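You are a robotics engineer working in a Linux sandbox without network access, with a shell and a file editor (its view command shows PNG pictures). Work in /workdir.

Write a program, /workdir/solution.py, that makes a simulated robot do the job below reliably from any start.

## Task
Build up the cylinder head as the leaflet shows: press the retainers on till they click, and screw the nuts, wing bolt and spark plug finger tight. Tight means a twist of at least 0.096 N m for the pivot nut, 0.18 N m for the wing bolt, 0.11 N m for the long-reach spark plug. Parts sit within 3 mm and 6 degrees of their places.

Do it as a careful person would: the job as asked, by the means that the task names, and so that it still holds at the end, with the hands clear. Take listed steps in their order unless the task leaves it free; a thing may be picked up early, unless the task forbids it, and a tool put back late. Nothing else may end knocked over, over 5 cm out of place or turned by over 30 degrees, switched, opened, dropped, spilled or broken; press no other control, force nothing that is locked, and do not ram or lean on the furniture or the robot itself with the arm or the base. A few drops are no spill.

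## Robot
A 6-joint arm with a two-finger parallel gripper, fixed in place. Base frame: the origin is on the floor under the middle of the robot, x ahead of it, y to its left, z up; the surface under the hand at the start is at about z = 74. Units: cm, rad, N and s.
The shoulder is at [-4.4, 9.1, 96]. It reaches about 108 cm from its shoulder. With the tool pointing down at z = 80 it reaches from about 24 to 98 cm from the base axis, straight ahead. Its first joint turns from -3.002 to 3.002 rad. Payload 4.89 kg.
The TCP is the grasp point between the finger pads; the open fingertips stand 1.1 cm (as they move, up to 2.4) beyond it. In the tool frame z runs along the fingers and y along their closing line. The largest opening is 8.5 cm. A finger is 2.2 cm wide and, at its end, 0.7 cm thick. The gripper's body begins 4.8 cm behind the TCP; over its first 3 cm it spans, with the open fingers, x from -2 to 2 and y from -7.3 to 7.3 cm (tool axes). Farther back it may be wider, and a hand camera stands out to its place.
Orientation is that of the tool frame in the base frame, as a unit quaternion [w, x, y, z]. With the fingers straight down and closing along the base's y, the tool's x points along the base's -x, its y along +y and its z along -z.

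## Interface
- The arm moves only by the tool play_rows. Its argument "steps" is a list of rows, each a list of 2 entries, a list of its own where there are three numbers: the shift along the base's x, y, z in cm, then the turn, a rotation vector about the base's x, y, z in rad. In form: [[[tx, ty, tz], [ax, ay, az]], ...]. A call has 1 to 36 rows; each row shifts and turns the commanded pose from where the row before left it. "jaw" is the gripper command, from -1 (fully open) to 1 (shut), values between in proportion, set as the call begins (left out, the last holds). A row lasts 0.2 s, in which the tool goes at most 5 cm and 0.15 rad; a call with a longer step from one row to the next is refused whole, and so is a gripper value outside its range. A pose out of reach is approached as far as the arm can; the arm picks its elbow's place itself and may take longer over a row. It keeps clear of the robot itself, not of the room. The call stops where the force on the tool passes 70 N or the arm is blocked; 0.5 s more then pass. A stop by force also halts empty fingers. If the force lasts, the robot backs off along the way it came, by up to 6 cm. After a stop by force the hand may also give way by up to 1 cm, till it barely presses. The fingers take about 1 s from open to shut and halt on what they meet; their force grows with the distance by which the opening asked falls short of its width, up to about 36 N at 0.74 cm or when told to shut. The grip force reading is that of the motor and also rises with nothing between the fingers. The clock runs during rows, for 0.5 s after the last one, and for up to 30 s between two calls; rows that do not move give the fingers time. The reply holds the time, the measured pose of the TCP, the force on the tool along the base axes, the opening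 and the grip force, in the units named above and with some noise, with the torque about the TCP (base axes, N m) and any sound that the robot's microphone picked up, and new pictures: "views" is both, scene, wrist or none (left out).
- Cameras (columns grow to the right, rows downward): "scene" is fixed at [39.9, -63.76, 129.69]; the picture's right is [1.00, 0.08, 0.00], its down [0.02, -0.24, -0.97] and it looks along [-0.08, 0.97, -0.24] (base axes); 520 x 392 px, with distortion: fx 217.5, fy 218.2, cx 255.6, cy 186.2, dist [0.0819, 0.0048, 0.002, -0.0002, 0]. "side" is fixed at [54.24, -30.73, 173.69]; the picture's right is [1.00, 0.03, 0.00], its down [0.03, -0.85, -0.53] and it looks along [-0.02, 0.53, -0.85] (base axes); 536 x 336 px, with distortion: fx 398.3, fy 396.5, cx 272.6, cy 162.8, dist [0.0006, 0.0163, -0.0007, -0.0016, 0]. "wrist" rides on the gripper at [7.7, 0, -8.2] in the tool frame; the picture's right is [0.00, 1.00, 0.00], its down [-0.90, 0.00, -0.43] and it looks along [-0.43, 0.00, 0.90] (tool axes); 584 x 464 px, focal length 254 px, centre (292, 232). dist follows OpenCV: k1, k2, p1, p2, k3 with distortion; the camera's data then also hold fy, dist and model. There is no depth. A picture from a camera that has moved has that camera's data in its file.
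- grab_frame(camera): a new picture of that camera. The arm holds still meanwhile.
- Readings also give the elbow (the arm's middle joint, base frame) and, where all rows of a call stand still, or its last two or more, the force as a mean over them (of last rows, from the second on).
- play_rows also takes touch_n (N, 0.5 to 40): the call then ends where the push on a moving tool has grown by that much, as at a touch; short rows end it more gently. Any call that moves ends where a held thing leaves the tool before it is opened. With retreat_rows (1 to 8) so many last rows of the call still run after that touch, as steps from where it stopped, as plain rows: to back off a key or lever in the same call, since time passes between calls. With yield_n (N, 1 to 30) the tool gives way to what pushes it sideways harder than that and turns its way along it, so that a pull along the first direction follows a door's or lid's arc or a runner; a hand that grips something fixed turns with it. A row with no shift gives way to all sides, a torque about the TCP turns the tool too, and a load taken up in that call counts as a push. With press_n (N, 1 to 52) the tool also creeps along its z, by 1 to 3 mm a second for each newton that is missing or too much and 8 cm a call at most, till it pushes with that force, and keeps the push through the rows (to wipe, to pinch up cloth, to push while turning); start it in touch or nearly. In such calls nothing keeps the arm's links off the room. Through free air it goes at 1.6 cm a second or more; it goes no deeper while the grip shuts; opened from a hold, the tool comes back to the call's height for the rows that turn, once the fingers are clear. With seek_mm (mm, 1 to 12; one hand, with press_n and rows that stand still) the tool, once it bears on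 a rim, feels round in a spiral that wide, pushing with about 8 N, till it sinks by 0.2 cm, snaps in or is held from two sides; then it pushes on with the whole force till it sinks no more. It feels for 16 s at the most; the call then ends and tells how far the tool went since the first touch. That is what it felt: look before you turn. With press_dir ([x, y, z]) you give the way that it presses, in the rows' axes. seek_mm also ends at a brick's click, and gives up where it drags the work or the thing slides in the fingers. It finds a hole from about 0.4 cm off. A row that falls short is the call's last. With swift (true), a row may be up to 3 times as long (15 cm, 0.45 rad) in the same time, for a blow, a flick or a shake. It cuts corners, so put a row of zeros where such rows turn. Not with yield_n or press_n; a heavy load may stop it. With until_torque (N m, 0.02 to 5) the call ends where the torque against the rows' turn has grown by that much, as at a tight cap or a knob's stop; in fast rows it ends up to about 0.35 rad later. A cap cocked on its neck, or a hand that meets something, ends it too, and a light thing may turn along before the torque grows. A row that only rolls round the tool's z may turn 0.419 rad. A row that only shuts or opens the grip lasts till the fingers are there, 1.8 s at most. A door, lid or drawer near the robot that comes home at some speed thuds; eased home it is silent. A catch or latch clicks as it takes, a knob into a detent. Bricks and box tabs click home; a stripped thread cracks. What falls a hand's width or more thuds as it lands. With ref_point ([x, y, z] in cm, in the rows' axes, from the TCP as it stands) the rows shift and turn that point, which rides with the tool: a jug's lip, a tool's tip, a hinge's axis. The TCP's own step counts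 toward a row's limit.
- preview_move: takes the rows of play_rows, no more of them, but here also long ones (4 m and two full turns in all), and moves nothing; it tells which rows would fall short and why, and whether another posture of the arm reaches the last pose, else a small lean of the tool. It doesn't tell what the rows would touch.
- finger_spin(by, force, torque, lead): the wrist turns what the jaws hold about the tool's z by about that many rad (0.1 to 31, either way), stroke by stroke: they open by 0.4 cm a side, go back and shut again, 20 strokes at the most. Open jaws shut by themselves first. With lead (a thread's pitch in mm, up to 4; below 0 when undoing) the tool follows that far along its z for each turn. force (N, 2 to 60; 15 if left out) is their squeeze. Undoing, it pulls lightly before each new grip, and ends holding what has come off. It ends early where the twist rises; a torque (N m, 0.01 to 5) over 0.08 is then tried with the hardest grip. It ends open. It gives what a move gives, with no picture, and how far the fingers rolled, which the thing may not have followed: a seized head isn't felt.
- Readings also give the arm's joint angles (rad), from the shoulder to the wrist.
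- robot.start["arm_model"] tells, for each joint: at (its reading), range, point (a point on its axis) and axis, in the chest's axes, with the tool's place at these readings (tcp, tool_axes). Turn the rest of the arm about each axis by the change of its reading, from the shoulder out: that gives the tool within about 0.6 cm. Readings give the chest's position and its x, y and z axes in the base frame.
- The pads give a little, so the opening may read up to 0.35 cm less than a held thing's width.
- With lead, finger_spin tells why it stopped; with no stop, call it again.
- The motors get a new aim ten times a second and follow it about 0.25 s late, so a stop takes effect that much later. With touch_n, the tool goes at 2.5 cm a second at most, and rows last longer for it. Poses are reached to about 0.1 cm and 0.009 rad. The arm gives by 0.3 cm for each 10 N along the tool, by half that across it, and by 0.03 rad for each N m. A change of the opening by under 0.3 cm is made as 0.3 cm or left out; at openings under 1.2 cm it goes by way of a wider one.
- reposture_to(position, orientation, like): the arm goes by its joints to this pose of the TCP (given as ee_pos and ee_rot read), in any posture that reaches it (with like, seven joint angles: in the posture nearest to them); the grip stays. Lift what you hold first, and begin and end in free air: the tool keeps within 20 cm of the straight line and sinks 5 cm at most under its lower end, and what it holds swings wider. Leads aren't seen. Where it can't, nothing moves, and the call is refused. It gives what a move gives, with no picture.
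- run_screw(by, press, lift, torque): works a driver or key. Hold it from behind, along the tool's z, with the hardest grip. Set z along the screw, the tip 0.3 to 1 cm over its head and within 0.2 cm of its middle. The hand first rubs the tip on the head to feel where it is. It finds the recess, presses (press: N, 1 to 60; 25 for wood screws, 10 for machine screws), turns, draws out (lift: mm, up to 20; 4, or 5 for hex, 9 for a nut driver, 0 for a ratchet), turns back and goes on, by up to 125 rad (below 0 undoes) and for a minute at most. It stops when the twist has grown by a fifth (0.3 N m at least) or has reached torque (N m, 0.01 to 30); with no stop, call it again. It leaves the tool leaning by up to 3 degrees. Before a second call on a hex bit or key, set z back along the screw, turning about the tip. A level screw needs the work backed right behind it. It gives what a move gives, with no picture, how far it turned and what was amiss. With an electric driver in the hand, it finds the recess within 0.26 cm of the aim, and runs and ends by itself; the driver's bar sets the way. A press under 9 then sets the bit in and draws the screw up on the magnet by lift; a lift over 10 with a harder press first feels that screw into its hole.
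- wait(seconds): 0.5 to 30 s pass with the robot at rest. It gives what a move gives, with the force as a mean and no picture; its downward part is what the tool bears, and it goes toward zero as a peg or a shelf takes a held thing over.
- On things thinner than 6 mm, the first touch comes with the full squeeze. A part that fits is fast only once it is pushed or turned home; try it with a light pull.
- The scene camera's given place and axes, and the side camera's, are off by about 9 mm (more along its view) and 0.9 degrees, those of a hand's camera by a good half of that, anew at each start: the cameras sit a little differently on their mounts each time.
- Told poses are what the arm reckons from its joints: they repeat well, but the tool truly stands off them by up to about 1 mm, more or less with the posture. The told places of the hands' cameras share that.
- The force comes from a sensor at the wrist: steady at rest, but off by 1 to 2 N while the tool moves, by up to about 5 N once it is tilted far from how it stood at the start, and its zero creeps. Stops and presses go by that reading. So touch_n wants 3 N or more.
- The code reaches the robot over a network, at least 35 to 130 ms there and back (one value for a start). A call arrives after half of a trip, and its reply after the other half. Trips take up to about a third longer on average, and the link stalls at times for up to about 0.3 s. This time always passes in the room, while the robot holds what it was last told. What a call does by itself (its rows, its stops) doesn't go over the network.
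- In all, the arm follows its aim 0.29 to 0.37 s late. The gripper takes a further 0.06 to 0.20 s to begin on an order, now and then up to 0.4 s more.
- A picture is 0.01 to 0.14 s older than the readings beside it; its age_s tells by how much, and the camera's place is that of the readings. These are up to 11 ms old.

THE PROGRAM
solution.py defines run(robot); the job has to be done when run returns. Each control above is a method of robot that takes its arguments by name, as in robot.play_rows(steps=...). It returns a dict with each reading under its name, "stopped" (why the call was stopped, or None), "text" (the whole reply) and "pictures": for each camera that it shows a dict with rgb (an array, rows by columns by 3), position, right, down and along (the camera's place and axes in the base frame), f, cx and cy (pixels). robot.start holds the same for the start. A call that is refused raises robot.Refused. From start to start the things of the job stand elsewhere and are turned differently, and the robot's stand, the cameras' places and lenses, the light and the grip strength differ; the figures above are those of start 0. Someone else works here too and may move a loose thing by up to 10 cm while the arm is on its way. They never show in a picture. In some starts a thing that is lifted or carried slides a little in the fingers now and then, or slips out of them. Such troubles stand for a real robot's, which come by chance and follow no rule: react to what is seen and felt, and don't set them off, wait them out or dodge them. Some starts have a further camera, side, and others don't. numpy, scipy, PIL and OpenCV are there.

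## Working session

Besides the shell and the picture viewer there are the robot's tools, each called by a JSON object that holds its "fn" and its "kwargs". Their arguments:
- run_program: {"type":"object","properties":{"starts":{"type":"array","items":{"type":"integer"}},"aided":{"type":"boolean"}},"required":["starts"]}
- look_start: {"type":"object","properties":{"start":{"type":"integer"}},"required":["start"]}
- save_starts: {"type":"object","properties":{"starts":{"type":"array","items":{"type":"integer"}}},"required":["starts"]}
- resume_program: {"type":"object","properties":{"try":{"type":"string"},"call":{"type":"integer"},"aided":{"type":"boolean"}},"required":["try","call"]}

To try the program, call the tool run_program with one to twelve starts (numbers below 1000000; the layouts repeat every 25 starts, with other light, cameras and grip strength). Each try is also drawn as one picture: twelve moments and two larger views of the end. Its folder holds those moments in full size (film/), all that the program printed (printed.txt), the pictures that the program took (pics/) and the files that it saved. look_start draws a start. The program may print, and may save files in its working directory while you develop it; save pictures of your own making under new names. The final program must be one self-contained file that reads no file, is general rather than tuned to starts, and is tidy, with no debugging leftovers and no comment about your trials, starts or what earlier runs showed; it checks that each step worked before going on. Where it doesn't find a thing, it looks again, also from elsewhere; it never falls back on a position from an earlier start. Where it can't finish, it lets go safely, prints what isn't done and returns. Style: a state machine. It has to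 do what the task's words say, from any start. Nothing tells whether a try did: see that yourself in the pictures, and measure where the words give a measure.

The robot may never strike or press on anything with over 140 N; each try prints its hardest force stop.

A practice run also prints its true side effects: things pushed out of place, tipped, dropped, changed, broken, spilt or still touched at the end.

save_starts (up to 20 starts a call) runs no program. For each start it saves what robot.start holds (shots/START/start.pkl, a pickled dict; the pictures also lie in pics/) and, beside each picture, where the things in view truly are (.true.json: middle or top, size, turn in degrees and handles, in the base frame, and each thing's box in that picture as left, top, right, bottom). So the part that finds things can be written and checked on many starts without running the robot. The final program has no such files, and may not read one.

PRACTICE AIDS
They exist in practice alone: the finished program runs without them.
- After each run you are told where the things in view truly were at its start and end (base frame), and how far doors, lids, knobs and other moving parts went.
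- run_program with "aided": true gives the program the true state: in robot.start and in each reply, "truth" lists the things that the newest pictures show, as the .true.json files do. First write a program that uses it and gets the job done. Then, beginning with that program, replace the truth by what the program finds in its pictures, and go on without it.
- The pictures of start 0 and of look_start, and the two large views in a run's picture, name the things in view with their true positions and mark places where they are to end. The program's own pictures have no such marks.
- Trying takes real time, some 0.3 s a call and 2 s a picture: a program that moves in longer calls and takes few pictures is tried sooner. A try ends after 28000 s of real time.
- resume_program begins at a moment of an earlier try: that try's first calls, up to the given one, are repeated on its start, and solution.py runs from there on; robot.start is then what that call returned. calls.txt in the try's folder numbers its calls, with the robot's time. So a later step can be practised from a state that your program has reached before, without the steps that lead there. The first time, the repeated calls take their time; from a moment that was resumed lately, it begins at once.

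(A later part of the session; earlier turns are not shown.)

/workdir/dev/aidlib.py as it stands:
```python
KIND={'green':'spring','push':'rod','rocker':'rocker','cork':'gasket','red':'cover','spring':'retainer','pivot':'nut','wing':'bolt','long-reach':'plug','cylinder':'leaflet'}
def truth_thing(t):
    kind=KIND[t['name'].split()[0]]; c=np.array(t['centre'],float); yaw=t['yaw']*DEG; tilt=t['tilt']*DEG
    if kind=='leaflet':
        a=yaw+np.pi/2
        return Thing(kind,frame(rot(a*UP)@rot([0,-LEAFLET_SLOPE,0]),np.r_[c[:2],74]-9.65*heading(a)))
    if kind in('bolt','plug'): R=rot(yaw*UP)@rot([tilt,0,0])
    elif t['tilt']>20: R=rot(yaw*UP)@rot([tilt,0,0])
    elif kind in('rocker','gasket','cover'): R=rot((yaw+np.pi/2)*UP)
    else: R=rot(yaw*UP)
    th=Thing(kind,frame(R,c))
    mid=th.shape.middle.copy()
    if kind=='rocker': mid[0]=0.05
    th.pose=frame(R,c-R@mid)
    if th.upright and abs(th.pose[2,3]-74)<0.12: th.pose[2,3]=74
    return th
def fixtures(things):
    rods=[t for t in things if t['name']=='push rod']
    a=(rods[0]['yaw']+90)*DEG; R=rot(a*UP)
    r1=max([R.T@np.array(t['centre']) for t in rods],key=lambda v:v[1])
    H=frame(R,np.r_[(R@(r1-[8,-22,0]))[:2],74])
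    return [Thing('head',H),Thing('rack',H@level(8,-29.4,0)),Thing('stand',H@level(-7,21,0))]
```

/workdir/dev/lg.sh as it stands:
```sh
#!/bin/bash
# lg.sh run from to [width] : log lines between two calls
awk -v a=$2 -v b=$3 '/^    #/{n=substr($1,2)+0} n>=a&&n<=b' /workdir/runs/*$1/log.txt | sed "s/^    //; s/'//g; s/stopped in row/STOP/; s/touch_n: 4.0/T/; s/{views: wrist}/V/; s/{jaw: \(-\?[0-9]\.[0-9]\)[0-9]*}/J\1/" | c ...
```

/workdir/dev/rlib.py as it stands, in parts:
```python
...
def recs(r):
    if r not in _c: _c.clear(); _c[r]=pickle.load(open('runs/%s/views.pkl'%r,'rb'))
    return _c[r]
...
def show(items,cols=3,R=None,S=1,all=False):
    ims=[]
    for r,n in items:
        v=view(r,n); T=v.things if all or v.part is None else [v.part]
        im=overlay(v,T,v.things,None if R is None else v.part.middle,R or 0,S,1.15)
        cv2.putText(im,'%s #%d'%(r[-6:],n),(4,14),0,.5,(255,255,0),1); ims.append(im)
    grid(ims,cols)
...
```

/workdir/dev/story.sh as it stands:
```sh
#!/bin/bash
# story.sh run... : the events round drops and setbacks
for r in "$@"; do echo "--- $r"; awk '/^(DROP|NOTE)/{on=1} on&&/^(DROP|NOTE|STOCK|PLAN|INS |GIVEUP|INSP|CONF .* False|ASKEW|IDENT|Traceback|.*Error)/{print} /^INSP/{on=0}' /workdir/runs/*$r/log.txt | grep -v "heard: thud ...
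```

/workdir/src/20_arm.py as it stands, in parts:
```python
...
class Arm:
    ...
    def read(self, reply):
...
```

```bash
cd /workdir; dev/lg.sh 048_start1019 474 560 170 | grep -v " V p"; cat > /tmp/v.py <<'E'
exec(open('dev/rlib.py').read())
r='048_start1019'
ns=[d['n'] for d in recs(r) if 480<d['n']<504]; print(ns)
show([(r,n) for n in ns[-6:]],3,9,2)
E
python /tmp/v.py
```

```text
#474 t1178 n19 J-1.0 p(58.87,41.30,99.95) w8.53 f(-0.10,1.00,0.30) tq0.01 r0.79  
#476 t1183 n20 J-1.0 p(58.84,41.33,99.88) w8.53 f(-0.30,0.50,1.20) tq-0.01 r2.35  
INSP nut like 0.72 off(0.04,-0.00,-0.12) rot(0.02,-0.05,-2.70) err (-0.11,-0.07,-0.24) tilt 0/0 truth [59.0, 41.4, 89.6] y73 t0
== choose #477 gasket cpu 72 rss 474
== look #477 gasket cpu 72 rss 474
#478 t1192 n32 J-1.0 p(45.32,56.19,88.36) w8.53 f(-0.70,0.40,0.80) tq0.00 r-0.13  
CONF gasket True like 0.92 moved(0.03,0.00,0.01) err (-0.15,-0.19,-0.12) tilt 0/0
== fetch #479 gasket cpu 73 rss 474
PLAN gasket -> seat hold 0 tilt 0 open 2.3 cost 0.0 cpu 0.0
#480 t1198 n20 J0.4 p(37.18,46.43,82.61) w2.32 f(-0.60,0.60,1.40) tq-0.02 r-1.67  
CONF gasket True like 0.94 moved(0.04,0.03,0.01) err (-0.11,-0.15,-0.12) tilt 0/0
PLAN gasket -> seat hold 0 tilt 0 open 2.3 cost 0.0 cpu 0.0
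#482 t1200 n5 J0.4 p(37.27,46.47,82.52) w2.32 f(-0.70,1.00,0.90) tq-0.02 r-1.68  
#483 t1203 n10 {T} p(37.27,46.56,78.59) w2.32 f(-0.50,0.60,1.40) tq0.00 r-1.67  
#484 t1205 n7 {T} p(37.20,46.50,77.61) w2.29 f(-0.70,0.80,0.90) tq-0.01 r-1.67  
#485 t1207 n1 J1.0 p(37.19,46.50,77.62) w0.64 f(-0.42,0.57,0.90) tq-0.01 r-1.67  
#486 t1207 n1  p(37.19,46.50,77.62) w0.64 f(-0.40,0.60,0.90) tq-0.02 r-1.67  
#487 t1210 n8 {touch_n: 15} p(37.21,46.49,81.59) w0.64 f(-1.00,0.80,0.20) tq-0.01 r-1.67  
== put #487 gasket cpu 73 rss 474
#488 t1217 n24  p(57.14,35.96,94.10) w0.64 f(-0.70,0.60,0.70) tq-0.01 r-1.96  
HAND gasket change(0.02,-0.03,-0.01) rot(0.05,0.04,0.05) prior-err (0.01,0.01,0.18) tilt 0/1 err (0.03,-0.01,0.16) tilt 0/1
#490 t1222 n16 {T} p(57.10,35.92,87.73) w0.64 f(-0.40,0.40,0.80) tq0.00 r-1.96  
#491 t1223 n2 {T} p(57.12,35.91,87.42) w0.64 f(-0.50,0.50,0.80) tq0.01 r-1.96  
#492 t1225 n9 {touch_n: 9.0} p(56.96,35.86,87.16) w0.64 f(-0.80,0.30,1.30) tq0.02 r-1.96 STOP 7: the force on the tool chang 
INS gasket seat calls 4 d(-0.13,-0.06,0.15)
#493 t1226 n1 J0.6 p(57.06,35.88,87.21) w1.39 f(-1.75,-0.12,1.76) tq0.02 r-1.96  
#494 t1228 n5  p(57.05,35.89,90.56) w1.39 f(-0.70,0.90,0.60) tq-0.01 r-1.96  
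== fasten #494 gasket cpu 75 rss 474
== check #494 gasket cpu 75 rss 474
#495 t1230 n8 J-1.0 p(60.66,39.49,99.93) w8.53 f(-0.90,0.70,0.80) tq0.00 r-2.35  
#497 t1235 n20 J-1.0 p(60.67,39.48,99.94) w8.53 f(-0.80,0.70,0.90) tq-0.02 r-0.79  
#499 t1241 n20 J-1.0 p(60.77,39.52,99.89) w8.53 f(-1.00,0.30,0.90) tq-0.01 r0.79  
#501 t1246 n19 J-1.0 p(60.70,39.42,99.90) w8.53 f(-0.80,0.30,0.60) tq-0.02 r2.36  
INSP gasket like 0.85 off(-0.29,0.12,0.31) rot(2.09,-2.09,0.12) err (-0.10,-0.06,-0.23) tilt 3/5 truth [60.5, 39.4, 84.6] y-45 t5
NOTE check(gasket): the cover gasket does not sit right
== recover #502 gasket cpu 75 rss 474
#503 t1248 n1 J-1.0 p(60.70,39.42,99.90) w8.53 f(-0.59,0.77,0.66) tq-0.01 r2.36  
#504 t1250 n8  p(60.66,39.43,104.88) w8.53 f(-0.90,0.60,0.30) tq-0.01 r2.36  
== choose #504 gasket cpu 75 rss 474
== look #504 gasket cpu 75 rss 474
#505 t1257 n30 J-1.0 p(66.86,43.55,97.66) w8.53 f(-0.60,1.00,1.20) tq-0.01 r-0.14  
CONF gasket True like 0.87 moved(0.02,-0.03,0.01) err (-0.07,-0.09,-0.21) tilt 3/5
== fetch #506 gasket cpu 76 rss 474
PLAN gasket -> table hold 0 tilt 0 open 1.2 cost 3.5 cpu 0.3
#507 t1264 n18 J0.7 p(56.91,35.72,91.31) w1.25 f(-1.00,0.70,1.20) tq-0.01 r1.18  
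CONF gasket True like 0.71 moved(-0.03,0.01,-0.00) err (-0.10,-0.08,-0.21) tilt 3/5
PLAN gasket -> table hold 0 tilt 0 open 1.2 cost 3.4 cpu 0.3
#509 t1267 n6 J0.7 p(56.84,35.75,91.33) w1.25 f(-0.70,0.30,0.80) tq0.01 r1.18  
#510 t1270 n11 {T} p(56.87,35.76,87.29) w1.25 f(-0.50,0.40,1.20) tq0.01 r1.18  
#511 t1271 n7 {T} p(56.86,35.79,87.23) w1.25 f(-0.90,0.70,1.30) tq-0.01 r1.18 STOP 3: the force on the tool chang 
NOTE fetch(gasket): the fingers met something beside the cover gasket
== recover #511 gasket cpu 76 rss 474
#512 t1272 n1 J0.5 p(56.86,35.79,87.23) w2.03 f(-0.95,0.52,0.91) tq0.00 r1.18  
#513 t1274 n8  p(56.87,35.78,92.25) w2.03 f(-0.90,0.50,0.30) tq-0.03 r1.18  
== examine #513 gasket cpu 76 rss 474
#514 t1277 n13 J-1.0 p(60.29,38.62,97.62) w8.53 f(-0.90,0.00,1.00) tq-0.01 r2.19  
#516 t1283 n19 J-1.0 p(61.11,39.17,97.71) w8.53 f(-1.00,0.40,0.50) tq0.00 r0.63  
#518 t1288 n20 J-1.0 p(60.55,40.01,97.58) w8.53 f(-0.50,0.50,0.30) tq-0.02 r-0.93  
#520 t1294 n19 J-1.0 p(59.71,39.47,97.68) w8.53 f(-0.80,-0.10,0.60) tq-0.01 r-2.50  
IDENT #521 0.86  err (-0.09,-0.06,-0.21) tilt 0/5
== fetch #521 gasket cpu 79 rss 474
PLAN gasket -> table hold 0 tilt 0 open 1.2 cost 3.5 cpu 0.3
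#522 t1301 n10 J0.7 p(56.81,35.75,91.60) w1.28 f(-0.90,0.20,0.80) tq-0.01 r-1.96  
CONF gasket True like 0.70 moved(0.01,-0.00,-0.02) err (-0.08,-0.06,-0.23) tilt 0/5
PLAN gasket -> table hold 0 tilt 0 open 1.2 cost 3.5 cpu 0.3
#524 t1304 n6 J0.7 p(56.93,35.81,91.59) w1.28 f(-0.60,0.40,1.30) tq-0.02 r-1.96  
#525 t1307 n11 {T} p(56.83,35.75,87.55) w1.28 f(-1.10,0.30,1.30) tq-0.02 r-1.96  
#526 t1309 n7 {T} p(56.78,35.85,87.20) w1.28 f(-0.40,0.30,1.20) tq0.00 r-1.96 STOP 6: the force on the tool chang 
NOTE fetch(gasket): the fingers met something beside the cover gasket
== recover #526 gasket cpu 80 rss 474
#527 t1310 n1 J0.5 p(56.78,35.85,87.20) w2.09 f(-0.55,0.43,1.02) tq0.02 r-1.96  
#528 t1312 n8  p(56.80,35.74,92.21) w2.09 f(-0.90,0.70,0.10) tq-0.02 r-1.96  
== examine #528 gasket cpu 80 rss 474
#529 t1315 n9 J-1.0 p(59.75,39.53,97.33) w8.53 f(-0.60,-0.10,0.40) tq0.00 r-2.50  
#531 t1320 n19 J-1.0 p(60.64,40.01,97.40) w8.53 f(-1.10,0.60,0.10) tq0.00 r-0.93  
#533 t1326 n20 J-1.0 p(61.03,39.25,97.42) w8.53 f(-0.70,0.70,0.90) tq-0.01 r0.62  
#535 t1331 n20 J-1.0 p(60.28,38.59,97.38) w8.53 f(-0.70,0.70,0.50) tq-0.02 r2.20  
IDENT #536 0.82  err (-0.10,-0.07,-0.17) tilt 0/5
== fetch #536 gasket cpu 83 rss 474
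PLAN gasket -> table hold 1 tilt 0 open 1.2 cost 4.3 cpu 0.4
#537 t1340 n15 J0.7 p(63.94,42.87,91.61) w1.28 f(-1.00,0.30,1.10) tq-0.02 r1.24  
CONF gasket True like 0.54 moved(-0.01,-0.01,-0.00) err (-0.11,-0.07,-0.18) tilt 0/5
PLAN gasket -> table hold 1 tilt 0 open 1.2 cost 4.3 cpu 0.4
#539 t1343 n6 J0.7 p(63.93,42.86,91.60) w1.28 f(-0.70,0.20,1.00) tq-0.02 r1.24  
#540 t1346 n10 {T} p(63.99,42.92,87.63) w1.28 f(-0.70,0.60,0.80) tq-0.01 r1.24  
#541 t1348 n7 {T} p(63.91,42.84,86.62) w1.28 f(-1.10,0.70,1.10) tq-0.01 r1.24  
#542 t1349 n1 J1.0 p(63.91,42.84,86.62) w0.64 f(-1.07,0.38,1.02) tq-0.01 r1.24  
#543 t1350 n1  p(63.91,42.84,86.63) w0.64 f(-1.09,0.39,0.97) tq-0.01 r1.24  
#544 t1352 n8 {touch_n: 15} p(63.90,42.86,90.66) w0.64 f(-0.50,0.10,0.30) tq-0.01 r1.24  
== put #544 gasket cpu 85 rss 474
#545 t1362 n32  p(75.59,20.46,79.88) w0.64 f(-1.00,0.70,1.20) tq-0.01 r0.89  
HAND gasket change(-0.02,0.01,0.09) rot(-0.43,0.12,-0.03) prior-err (0.13,-0.12,0.31) tilt 0/4 err (0.11,-0.11,0.40) tilt 0/4
#547 t1364 n6 {T} p(75.59,20.39,77.72) w0.64 f(-0.90,0.50,1.00) tq-0.01 r0.89  
#548 t1366 n3 {T} p(75.50,20.44,77.28) w0.64 f(-0.90,0.00,1.10) tq0.00 r0.89  
#549 t1368 n13 {T} p(75.53,20.38,76.28) w0.64 f(-0.50,0.30,1.60) tq-0.01 r0.89 STOP 11: the force on the tool chan 
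INS gasket table calls 4 d(-0.02,-0.03,-0.10)
#550 t1370 n1 J0.6 p(75.53,20.38,76.30) w1.39 f(-0.85,0.33,1.51) tq-0.01 r0.89  
#551 t1371 n5  p(75.55,20.37,79.81) w1.39 f(-1.10,0.20,0.50) tq-0.02 r0.89  
== examine #551 gasket cpu 87 rss 474
#552 t1375 n17 J-1.0 p(71.62,16.26,87.02) w8.53 f(-1.00,0.30,0.60) tq-0.01 r2.17  
#554 t1380 n19 J-1.0 p(72.56,16.47,87.06) w8.53 f(-0.60,0.20,0.60) tq-0.01 r0.61  
#556 t1386 n20 J-1.0 p(72.39,17.47,87.01) w8.53 f(-0.60,0.30,0.40) tq-0.02 r-0.96  
#558 t1391 n19 J-1.0 p(71.44,17.19,87.03) w8.53 f(-1.00,0.70,0.60) tq-0.02 r-2.53  
IDENT #559 0.86  err (-0.12,-0.14,-0.09) tilt 0/0
== fetch #559 gasket cpu 89 rss 474
NOTE fetch(gasket): the cover gasket cannot be taken where it is
== recover #559 gasket cpu 89 rss 474
#560 t1394 n1 J-1.0 p(71.43,17.19,87.02) w8.53 f(-0.86,0.64,0.59) tq-0.01 r-2.53  
[481, 489, 496, 498, 500, 502]
```

View /tmp/a.png

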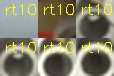

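```bash
cd /workdir; grep -h "INS gasket seat\|INSP gasket" runs/04[0-8]*/log.txt | cut -c1-140 | paste - - | cut -c1-200| head -70; grep -h "^TABLE" runs/048*/log.txt
```

```text
INS gasket seat calls 4 d(0.06,0.00,0.15)	INSP gasket like 0.74 off(-0.06,0.01,-0.02) rot(0.08,-0.19,-0.10) err (-0.09,0.05,0.07) tilt 0/0 truth [61.0, -5.0, 84.1] y-90 t0
INS gasket seat calls 4 d(-0.04,-0.06,0.10)	INSP gasket like 0.78 off(-0.08,-0.03,-0.00) rot(0.26,-0.20,0.38) err (0.01,0.02,0.08) tilt 0/0 truth [60.9, -5.0, 84.1] y-89 t0
INS gasket seat calls 4 d(0.06,0.02,0.11)	INSP gasket like 0.74 off(-0.09,-0.03,-0.05) rot(0.42,0.08,-0.17) err (-0.14,-0.07,0.07) tilt 0/0 truth [60.8, 39.5, 84.1] y135 t0
INS gasket seat calls 4 d(0.03,0.02,-0.03)	INSP gasket like 0.73 off(-0.04,-0.06,0.02) rot(0.27,0.29,0.16) err (0.09,-0.01,0.10) tilt 0/180 truth [43.1, 50.1, 84.1] y-45 t180
INS gasket seat calls 4 d(0.04,-0.01,0.09)	INSP gasket like 0.75 off(-0.03,0.02,0.00) rot(0.22,-0.00,0.55) err (-0.06,0.05,0.09) tilt 0/0 truth [60.8, 39.6, 84.1] y-44 t0
INS gasket seat calls 4 d(-0.04,-0.04,0.15)	INSP gasket like 0.74 off(-0.11,0.00,-0.01) rot(0.34,0.02,-0.13) err (-0.00,-0.05,0.08) tilt 0/0 truth [46.6, 46.6, 84.1] y-45 t0
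INS gasket seat calls 4 d(0.03,-0.00,0.07)	INSP gasket like 0.70 off(-0.10,-0.05,-0.04) rot(0.23,-0.06,0.21) err (-0.05,-0.09,0.02) tilt 0/0 truth [50.2, 50.2, 84.1] y-45 t0
INS gasket seat calls 4 d(0.04,0.03,0.09)	INSP gasket like 0.81 off(0.04,-0.06,-0.03) rot(0.58,0.65,-0.15) err (0.07,-0.07,0.10) tilt 1/0 truth [71.0, -20.0, 84.1] y-90 t0
INS gasket seat calls 4 d(-0.03,0.01,0.10)	INSP gasket like 0.79 off(-0.07,-0.00,-0.07) rot(0.36,-0.01,-0.24) err (0.04,0.00,0.04) tilt 0/0 truth [60.9, -10.0, 84.1] y90 t0
INS gasket seat calls 4 d(0.01,0.01,0.13)	INSP gasket like 0.71 off(-0.07,-0.01,-0.01) rot(0.28,0.28,-0.03) err (0.02,-0.04,0.12) tilt 0/0 truth [43.1, 50.2, 84.1] y-45 t0
INS gasket seat calls 4 d(0.03,0.01,0.07)	INSP gasket like 0.76 off(0.02,0.06,0.00) rot(0.04,0.45,0.45) err (0.12,0.03,0.14) tilt 0/0 truth [61.0, -14.9, 84.1] y-90 t0
INS gasket seat calls 4 d(0.06,-0.03,0.16)	INSP gasket like 0.76 off(-0.04,-0.06,-0.03) rot(0.02,0.24,-0.33) err (-0.02,0.05,-0.02) tilt 0/0 truth [46.7, 46.6, 84.1] y-45 t0
INS gasket seat calls 4 d(-0.00,0.01,0.18)	INSP gasket like 0.77 off(-0.10,0.06,-0.06) rot(0.31,0.02,-0.04) err (-0.09,-0.11,-0.06) tilt 0/0 truth [53.7, 46.7, 84.1] y-45 t0
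INS gasket seat calls 4 d(0.01,-0.00,0.13)	INSP gasket like 0.76 off(-0.08,0.09,0.01) rot(0.08,0.21,0.04) err (-0.11,-0.09,0.05) tilt 0/0 truth [53.7, 53.8, 84.1] y-45 t0
INS gasket seat calls 4 d(-0.04,0.01,0.02)	INSP gasket like 0.79 off(-0.13,0.01,-0.02) rot(0.15,-0.33,-0.05) err (-0.07,-0.08,0.06) tilt 0/0 truth [60.9, 0.0, 84.1] y-90 t0
INS gasket seat calls 4 d(-0.02,-0.00,0.16)	INSP gasket like 0.77 off(-0.04,0.04,0.04) rot(-0.01,-0.32,-0.13) err (0.01,-0.01,0.11) tilt 0/0 truth [61.0, -9.9, 84.1] y90 t0
INS gasket seat calls 4 d(0.07,-0.00,0.12)	INSP gasket like 0.74 off(-0.06,-0.05,0.00) rot(0.42,0.16,0.08) err (-0.01,-0.01,0.02) tilt 0/0 truth [46.7, 46.6, 84.1] y-45 t0
INS gasket seat calls 4 d(-0.00,0.04,0.11)	INSP gasket like 0.69 off(-0.03,0.05,0.02) rot(0.35,0.03,-0.12) err (-0.07,0.01,0.04) tilt 0/0 truth [53.7, 53.8, 84.1] y-45 t0
INS gasket seat calls 4 d(0.02,-0.02,0.15)	INSP gasket like 0.78 off(-0.01,-0.05,0.00) rot(0.29,0.06,-0.21) err (-0.01,-0.03,0.04) tilt 0/0 truth [61.0, 0.0, 84.1] y-90 t0
INS gasket seat calls 4 d(-0.01,-0.04,0.11)	INSP gasket like 0.79 off(0.01,-0.10,0.00) rot(0.05,0.42,0.19) err (0.06,0.00,0.03) tilt 0/0 truth [53.8, 46.6, 84.1] y-45 t0
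INS gasket seat calls 4 d(-0.01,-0.02,0.18)	INSP gasket like 0.79 off(-0.05,-0.06,0.00) rot(0.49,-0.03,-0.13) err (-0.04,0.07,0.06) tilt 0/0 truth [61.0, -0.1, 84.1] y-90 t0
INS gasket seat calls 4 d(0.01,-0.07,0.19)	INSP gasket like 0.78 off(-0.04,-0.07,-0.01) rot(0.17,0.17,-0.12) err (0.01,0.00,0.01) tilt 0/0 truth [53.8, 46.6, 84.1] y-45 t0
INS gasket seat calls 4 d(0.06,-0.02,0.19)	INSP gasket like 0.79 off(-0.06,-0.05,0.01) rot(0.51,0.27,0.15) err (0.03,-0.03,0.05) tilt 1/0 truth [53.7, 39.6, 84.1] y-45 t0
INS gasket seat calls 4 d(0.02,-0.04,0.07)	INSP gasket like 0.79 off(-0.01,-0.04,0.01) rot(0.35,-0.07,-0.09) err (0.05,-0.02,0.04) tilt 0/0 truth [71.0, -20.0, 84.1] y-90 t0
INS gasket seat calls 4 d(-0.00,-0.03,0.19)	INSP gasket like 0.75 off(-0.03,-0.00,-0.02) rot(0.30,-0.23,-0.43) err (0.03,0.09,-0.01) tilt 0/0 truth [61.0, -10.0, 84.1] y90 t0
INS gasket seat calls 4 d(-0.02,-0.06,0.11)	INSP gasket like 0.73 off(-0.05,0.03,0.01) rot(0.31,0.07,-0.14) err (0.01,0.08,0.07) tilt 0/0 truth [43.1, 50.2, 84.1] y-45 t0
INS gasket seat calls 4 d(-0.03,-0.04,0.08)	INSP gasket like 0.77 off(-0.08,-0.07,-0.00) rot(0.20,0.14,-0.07) err (0.07,-0.05,0.03) tilt 0/0 truth [53.7, 46.6, 84.1] y-45 t0
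INS gasket seat calls 4 d(0.05,-0.02,0.17)	INSP gasket like 0.78 off(0.03,0.03,-0.02) rot(0.04,0.16,-0.79) err (0.08,0.11,0.00) tilt 0/0 truth [61.0, -10.0, 84.1] y89 t0
INS gasket seat calls 4 d(-0.03,-0.03,0.17)	INSP gasket like 0.79 off(-0.12,0.04,-0.02) rot(0.18,-0.13,0.01) err (-0.03,0.06,0.04) tilt 0/0 truth [60.9, -5.0, 84.1] y-90 t0
INS gasket seat calls 4 d(-0.02,-0.01,0.16)	INSP gasket like 0.76 off(-0.10,-0.07,0.02) rot(0.65,-0.29,-0.06) err (-0.02,0.04,0.03) tilt 1/0 truth [60.9, -10.1, 84.1] y-90 t0
INS gasket seat calls 4 d(0.06,-0.04,0.21)	INSP gasket like 0.71 off(-0.07,-0.09,-0.04) rot(0.20,0.23,0.13) err (0.04,-0.04,0.05) tilt 0/0 truth [43.1, 50.1, 84.1] y-45 t0
INS gasket seat calls 4 d(0.01,-0.00,0.16)	INSP gasket like 0.77 off(-0.04,0.02,-0.02) rot(-0.01,-0.21,0.03) err (-0.03,0.04,0.01) tilt 0/0 truth [61.0, -10.0, 84.1] y-90 t0
INS gasket seat calls 4 d(-0.03,-0.00,0.14)	INSP gasket like 0.77 off(-0.09,-0.04,0.06) rot(0.28,0.01,0.00) err (0.06,-0.09,0.12) tilt 0/0 truth [50.2, 43.1, 84.1] y-45 t0
INS gasket seat calls 4 d(-0.00,0.01,0.17)	INSP gasket like 0.76 off(-0.10,-0.01,0.03) rot(0.37,-0.16,-0.15) err (0.06,0.02,0.12) tilt 0/0 truth [50.1, 50.2, 84.1] y-45 t0
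INS gasket seat calls 4 d(0.03,-0.00,0.11)	INSP gasket like 0.79 off(-0.05,-0.08,-0.01) rot(0.02,0.29,-0.22) err (0.02,-0.06,0.05) tilt 0/0 truth [53.8, 46.6, 84.1] y-45 t0
INS gasket seat calls 4 d(-0.13,-0.06,0.15)	INSP gasket like 0.85 off(-0.29,0.12,0.31) rot(2.09,-2.09,0.12) err (-0.10,-0.06,-0.23) tilt 3/5 truth [60.5, 39.4, 84.6] y-45 t5
INS gasket seat calls 4 d(0.01,-0.08,0.18)	INSP gasket like 0.76 off(-0.11,-0.08,0.03) rot(0.41,-0.27,-0.14) err (0.05,-0.17,0.03) tilt 0/0 truth [60.9, 5.0, 84.1] y-90 t0
INS gasket seat calls 4 d(0.03,0.01,0.16)	INSP gasket like 0.76 off(-0.08,0.01,-0.00) rot(0.27,-0.04,-0.36) err (-0.08,-0.04,0.03) tilt 0/0 truth [50.2, 43.1, 84.1] y-45 t0
INS gasket seat calls 4 d(0.02,0.06,0.17)	INSP gasket like 0.71 off(-0.08,-0.02,0.03) rot(0.29,0.08,-0.15) err (0.06,0.15,0.08) tilt 0/0 truth [46.6, 46.6, 84.1] y-45 t0
INS gasket seat calls 4 d(0.02,-0.03,0.18)	INSP gasket like 0.75 off(-0.10,0.02,-0.03) rot(0.32,-0.25,-0.06) err (-0.04,0.10,0.00) tilt 0/0 truth [60.9, -14.9, 84.1] y-90 t0
INS gasket seat calls 4 d(-0.05,0.02,0.12)	INSP gasket like 0.73 off(-0.05,0.06,-0.02) rot(0.13,-0.03,0.51) err (0.07,0.06,0.02) tilt 0/0 truth [50.1, 50.2, 84.1] y-45 t0
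INS gasket seat calls 4 d(0.01,0.00,0.15)	INSP gasket like 0.71 off(-0.08,0.05,-0.01) rot(0.38,-0.25,-0.32) err (0.01,-0.02,0.10) tilt 0/0 truth [46.6, 46.7, 84.1] y-45 t0
INS gasket seat calls 4 d(0.03,-0.02,0.16)	INSP gasket like 0.75 off(-0.06,-0.06,-0.01) rot(0.35,-0.18,0.18) err (-0.07,-0.06,0.04) tilt 0/0 truth [61.0, 0.0, 84.1] y-90 t0
TABLE 73.55 -> 74.00 head (50.30,43.10,73.96) yaw 44.97 cam (0.07,0.10,-0.45,-0.37,0.45,-0.16)
TABLE 73.61 -> 74.02 head (50.23,50.29,74.00) yaw 45.08 cam (-0.26,-0.30,-0.60,-0.06,0.18,0.29)
TABLE 73.87 -> 74.00 head (53.79,46.63,73.96) yaw 44.95 cam (-0.35,-0.28,-0.27,-0.32,-0.18,-0.27)
TABLE 75.01 -> 73.89 head (60.70,39.47,73.76) yaw 44.97 cam (-0.69,-0.79,0.86,0.31,-0.04,0.35)
TABLE 73.77 -> 73.94 head (61.05,4.91,73.87) yaw 0.01 cam (-0.11,-0.16,-0.26,-0.13,-0.42,0.35)
TABLE 73.09 -> 73.97 head (50.19,43.11,73.91) yaw 44.96 cam (-0.44,-0.24,-1.09,-0.03,0.10,0.26)
TABLE 74.34 -> 73.98 head (46.70,46.82,73.95) yaw 45.08 cam (0.09,-0.19,0.31,-0.01,-0.24,0.19)
TABLE 74.32 -> 73.97 head (60.97,-14.81,73.86) yaw 0.12 cam (0.12,0.22,0.49,-0.64,-0.11,-0.24)
TABLE 73.98 -> 73.97 head (50.25,50.25,73.90) yaw 45.01 cam (0.12,-0.12,-0.04,-0.31,-0.03,0.12)
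TABLE 74.25 -> 74.04 head (46.70,46.71,73.98) yaw 44.97 cam (0.11,0.06,0.25,-0.36,0.34,0.15)
TABLE 72.99 -> 73.98 head (53.69,53.72,73.91) yaw 44.98 cam (0.11,0.18,-1.01,0.03,-0.08,0.02)
TABLE 74.14 -> 73.98 head (60.98,-0.01,73.94) yaw 0.07 cam (0.30,0.00,0.18,-0.04,0.04,-0.22)
```

```bash
cd /workdir; W=130 dev/story.sh 048_start1018 048_start1021 048_start1034 048_start1023; grep -n "STOCK\|TABLE" runs/048_start1030/log.txt | cut -c1-600
```

```text
--- 048_start1018
NOTE put(retainer): part slipped out of fingers | ASKEW 0.7 err (0.0,-0.0,-0.2) tilt 2/180 | IDENT #177 0.6  err (0.0,-0.0,0.0) tilt 180/180 | PLAN retainer -> table hold 1 tilt 36 cost 4.1 | INS retainer table 4 d(0.0,-0.0,0.3) | IDENT #201 0.8  err (0.0,-0.0,0.0) tilt 0/0 | PLAN retainer -> seat hold 0 tilt 0 cost 0.0 | INS retainer seat 4 d(0.0,0.0,0.0) | INSP retainer like 0.6 off(0.0,0.0,0.1) | NOTE fetch(rod): part slipped out of fingers | ASKEW none | STOCK rod 0.4 (78.1,33.4,79.2) [] | PLAN rod -> seat hold 0 tilt 0 cost 0.0 | INS rod seat 5 d(-0.0,0.0,0.0) | INSP rod like 0.4 off(-0.0,0.0,0.0) | NOTE check(rocker): rocker arm does not sit right | PLAN rocker -> seat hold 0 tilt 0 cost 0.0 | NOTE fetch(rocker): part slipped out of fingers | INSP rocker like 0.7 off(-0.0,0.0,0.0) | NOTE check(rocker): rocker arm does not sit right | PLAN rocker -> seat hold 0 tilt 0 cost 0.0 | INS rocker seat 4 d(-0.0,-0.0,0.0) | INSP rocker like 0.7 off(0.0,0.0,-0.0) | NOTE fetch(nut): fingers did not close on pivot nut | IDENT #513 0.0  err (0.8,8.0,-0.0) tilt 0/0 | ASKEW 0.7 err (0.0,-0.0,-0.0) tilt 1/0 | IDENT #563 0.6  err (0.0,-0.0,-0.0) tilt 0/0 | PLAN nut -> seat hold 0 tilt 0 cost 0.0 | INS nut seat 4 d(-0.0,-0.0,0.2) | INSP nut like 0.7 off(0.0,0.0,-0.0) | NOTE put(bolt): wing bolt did not go into its place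 | INS bolt rack 24 d(-0.3,-0.1,-0.4) | CONF bolt False like 0.1 moved(-0.2,0.2,-0.0) err (1.8,0.6,1.5) tilt 3/77 | ASKEW 0.5 err (-0.0,-0.1,-0.1) tilt 76/77 | IDENT #953 0.5 askew err (-0.0,-0.1,-0.2) tilt 75/77 | PLAN bolt -> table hold 0 tilt 0 cost 1.0 | PLAN bolt -> table hold 0 tilt 0 cost 1.1 | INS bolt table 4 d(-0.0,-0.0,-0.2) | IDENT #976 0.6  err (-0.0,-0.1,-0.0) tilt 85/85 | PLAN bolt -> seat hold 1 tilt 45 cost 0.0 | PLAN bolt -> rack hold 2 tilt 45 cost 0.0 | PLAN bolt -> seat hold 1 tilt 45 cost 0.0 | PLAN bolt -> rack hold 2 tilt 45 cost 0.0 | INS bolt rack 4 d(0.0,0.0,-0.1) | PLAN bolt -> seat hold 0 tilt 0 cost 0.0 | INS bolt seat 5 d(-0.0,-0.0,-0.0) | INSP bolt like 0.6 off(-0.0,0.0,-0.1) | NOTE fetch(plug): part slipped out of fingers | ASKEW 0.5 err (0.0,-0.1,0.0) tilt 90/90 | IDENT #1190 0.6  err (0.0,-0.1,0.0) tilt 90/90 | PLAN plug -> seat hold 1 tilt 45 cost 0.0 | INS plug seat 4 d(-0.0,0.0,0.0) | INSP plug like 0.5 off(0.0,-0.0,-0.0) | 
--- 048_start1021
NOTE put(retainer): part slipped out of fingers | ASKEW 0.7 err (-0.0,-0.0,0.0) tilt 1/0 | IDENT #204 0.7  err (-0.0,-0.0,0.0) tilt 0/0 | PLAN retainer -> table hold 1 tilt 12 cost 4.1 | NOTE fetch(retainer): there is no free way for arm | IDENT #214 0.6  err (-0.0,-0.0,0.0) tilt 0/0 | PLAN retainer -> table hold 0 tilt 24 cost 4.4 | INS retainer table 4 d(0.0,-0.0,-0.0) | IDENT #237 0.7  err (-0.0,-0.0,-0.0) tilt 0/0 | PLAN retainer -> seat hold 0 tilt 0 cost 0.0 | INS retainer seat 4 d(0.0,0.0,0.0) | INSP retainer like 0.6 off(0.0,0.0,-0.0) | NOTE put(bolt): part slipped out of fingers | ASKEW 0.5 err (-0.0,-0.1,-0.1) tilt 84/85 | IDENT #748 0.6  err (-0.0,-0.1,-0.0) tilt 85/85 | PLAN bolt -> rack hold 2 tilt 45 cost 0.0 | INS bolt rack 4 d(0.0,-0.0,0.0) | PLAN bolt -> seat hold 0 tilt 0 cost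 0.0 | INS bolt seat 5 d(-0.0,-0.1,-0.0) | INSP bolt like 0.5 off(-0.0,-0.0,-0.1) | 
--- 048_start1034
NOTE orient(spring): a move was refused: row 1 steps farther than a row can; nothing moved | STOCK gasket 0.8 (53.9,20.9,75.6); cover 0.7 (71.3,24.4,78.0); head 0.6 (60.9,-2.1,82.0); rack 0.7 (68.8,-29.5,75.6); stand 0.0 (5 | PLAN spring -> seat hold 0 tilt 0 cost 0.0 | NOTE fetch(spring): fingers met something beside valve spring | IDENT #84 0.8  err (0.0,-0.0,0.0) tilt 0/0 | PLAN spring -> seat hold 0 tilt 0 cost 0.0 | INS spring seat 4 d(0.0,0.0,0.0) | INSP spring like 0.8 off(0.0,0.0,-0.0) | NOTE fetch(spring): fingers met something beside valve spring | IDENT #125 0.8  err (-0.0,-0.0,-0.0) tilt 0/0 | PLAN spring -> seat hold 0 tilt 0 cost 0.0 | INS spring seat 4 d(0.0,0.0,0.0) | INSP spring like 0.8 off(-0.0,-0.0,-0.0) | STOCK cover 0.7 (71.2,19.1,77.9) [] | IDENT #607 0.8  err (-0.0,0.0,-0.0) tilt 0/0 | PLAN cover -> seat hold 1 tilt 0 cost 0.0 | INS cover seat 4 d(0.0,-0.0,-0.1) | INSP cover like 0.8 off(-0.0,-0.0,-0.1) | NOTE fetch(plug): spark plug is not as it seemed | IDENT #821 0.5  err (-0.0,-0.0,0.0) tilt 90/90 | PLAN plug -> table hold 1 tilt 0 cost 0.2 | INS plug table 4 d(0.0,0.0,-0.1) | IDENT #844 0.5  err (0.0,-0.0,0.0) tilt 90/90 | PLAN plug -> seat hold 1 tilt 45 cost 0.0 | INS plug seat 4 d(-0.0,0.0,0.0) | INSP plug like 0.4 off(-0.0,-0.0,0.0) | 
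--- 048_start1023
NOTE orient(spring): a move was refused: row 1 steps farther than a row can; nothing moved | STOCK gasket 0.7 (53.7,5.8,75.8); head 0.7 (60.9,-16.9,82.2); cover 0.6 (71.4,11.5,78.2); rack 0.6 (68.9,-44.2,75.7); stand 0.0 (5 | PLAN spring -> seat hold 0 tilt 0 cost 0.0 | INS spring seat 4 d(-0.0,-0.0,0.0) | INSP spring like 0.8 off(0.0,0.0,-0.0) | NOTE put(rod): part slipped out of fingers | ASKEW 0.6 err (0.0,0.2,-0.0) tilt 90/90 | IDENT #275 0.6  err (-0.0,0.2,-0.0) tilt 90/90 | PLAN rod -> table hold 2 tilt 0 cost 1.7 | INS rod table 4 d(0.0,-0.0,-0.5) | IDENT #299 0.6  err (0.1,0.1,-0.0) tilt 90/90 | PLAN rod -> seat hold 1 tilt 45 cost 0.2 | INS rod seat 5 d(-0.0,-0.1,0.0) | INSP rod like 0.3 off(-0.0,-0.0,0.0) | 
54:STOCK cover 0.66 (29.12,76.67,78.18); rod 0.37 (43.46,108.12,74.53); rod 0.37 (50.69,100.85,74.53); bolt 0.24 (73.30,50.13,74.95); nut 0.16 (58.27,84.20,74.85) MISSING ['spring', 'spring', 'retainer', 'retainer', 'rocker', 'rocker', 'nut', 'gasket', 'plug', 'head', 'rack']
112:STOCK gasket 0.80 (26.65,57.36,75.74); cover 0.73 (29.16,76.62,78.24); head 0.67 (48.18,45.22,82.20); rack 0.64 (73.14,31.40,75.74); stand 0.00 (26.65,57.36,74.91); rod 0.53 (67.90,36.75,79.50); rod 0.51 (71.08,33.57,79.48); rocker 0.69 (55.23,56.48,74.91); spring 0.63 (42.77,34.16,75.42); nut 0.61 (69.62,19.32,74.82); bolt 0.50 (73.69,45.59,74.94); nut 0.58 (61.46,36.81,74.81); plug 0.49 (66.62,14.77,75.30); rocker 0.68 (63.26,52.19,74.90); spring 0.58 (29.04,43.40,75.43); retainer 0.67 (52.84,27.35,74.78); retainer 0.59 (67.98,43.52,74.76) MISSING []
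121:TABLE 74.25 -> 74.04 head (46.70,46.71,73.98) yaw 44.97 cam (0.11,0.06,0.25,-0.36,0.34,0.15)
```

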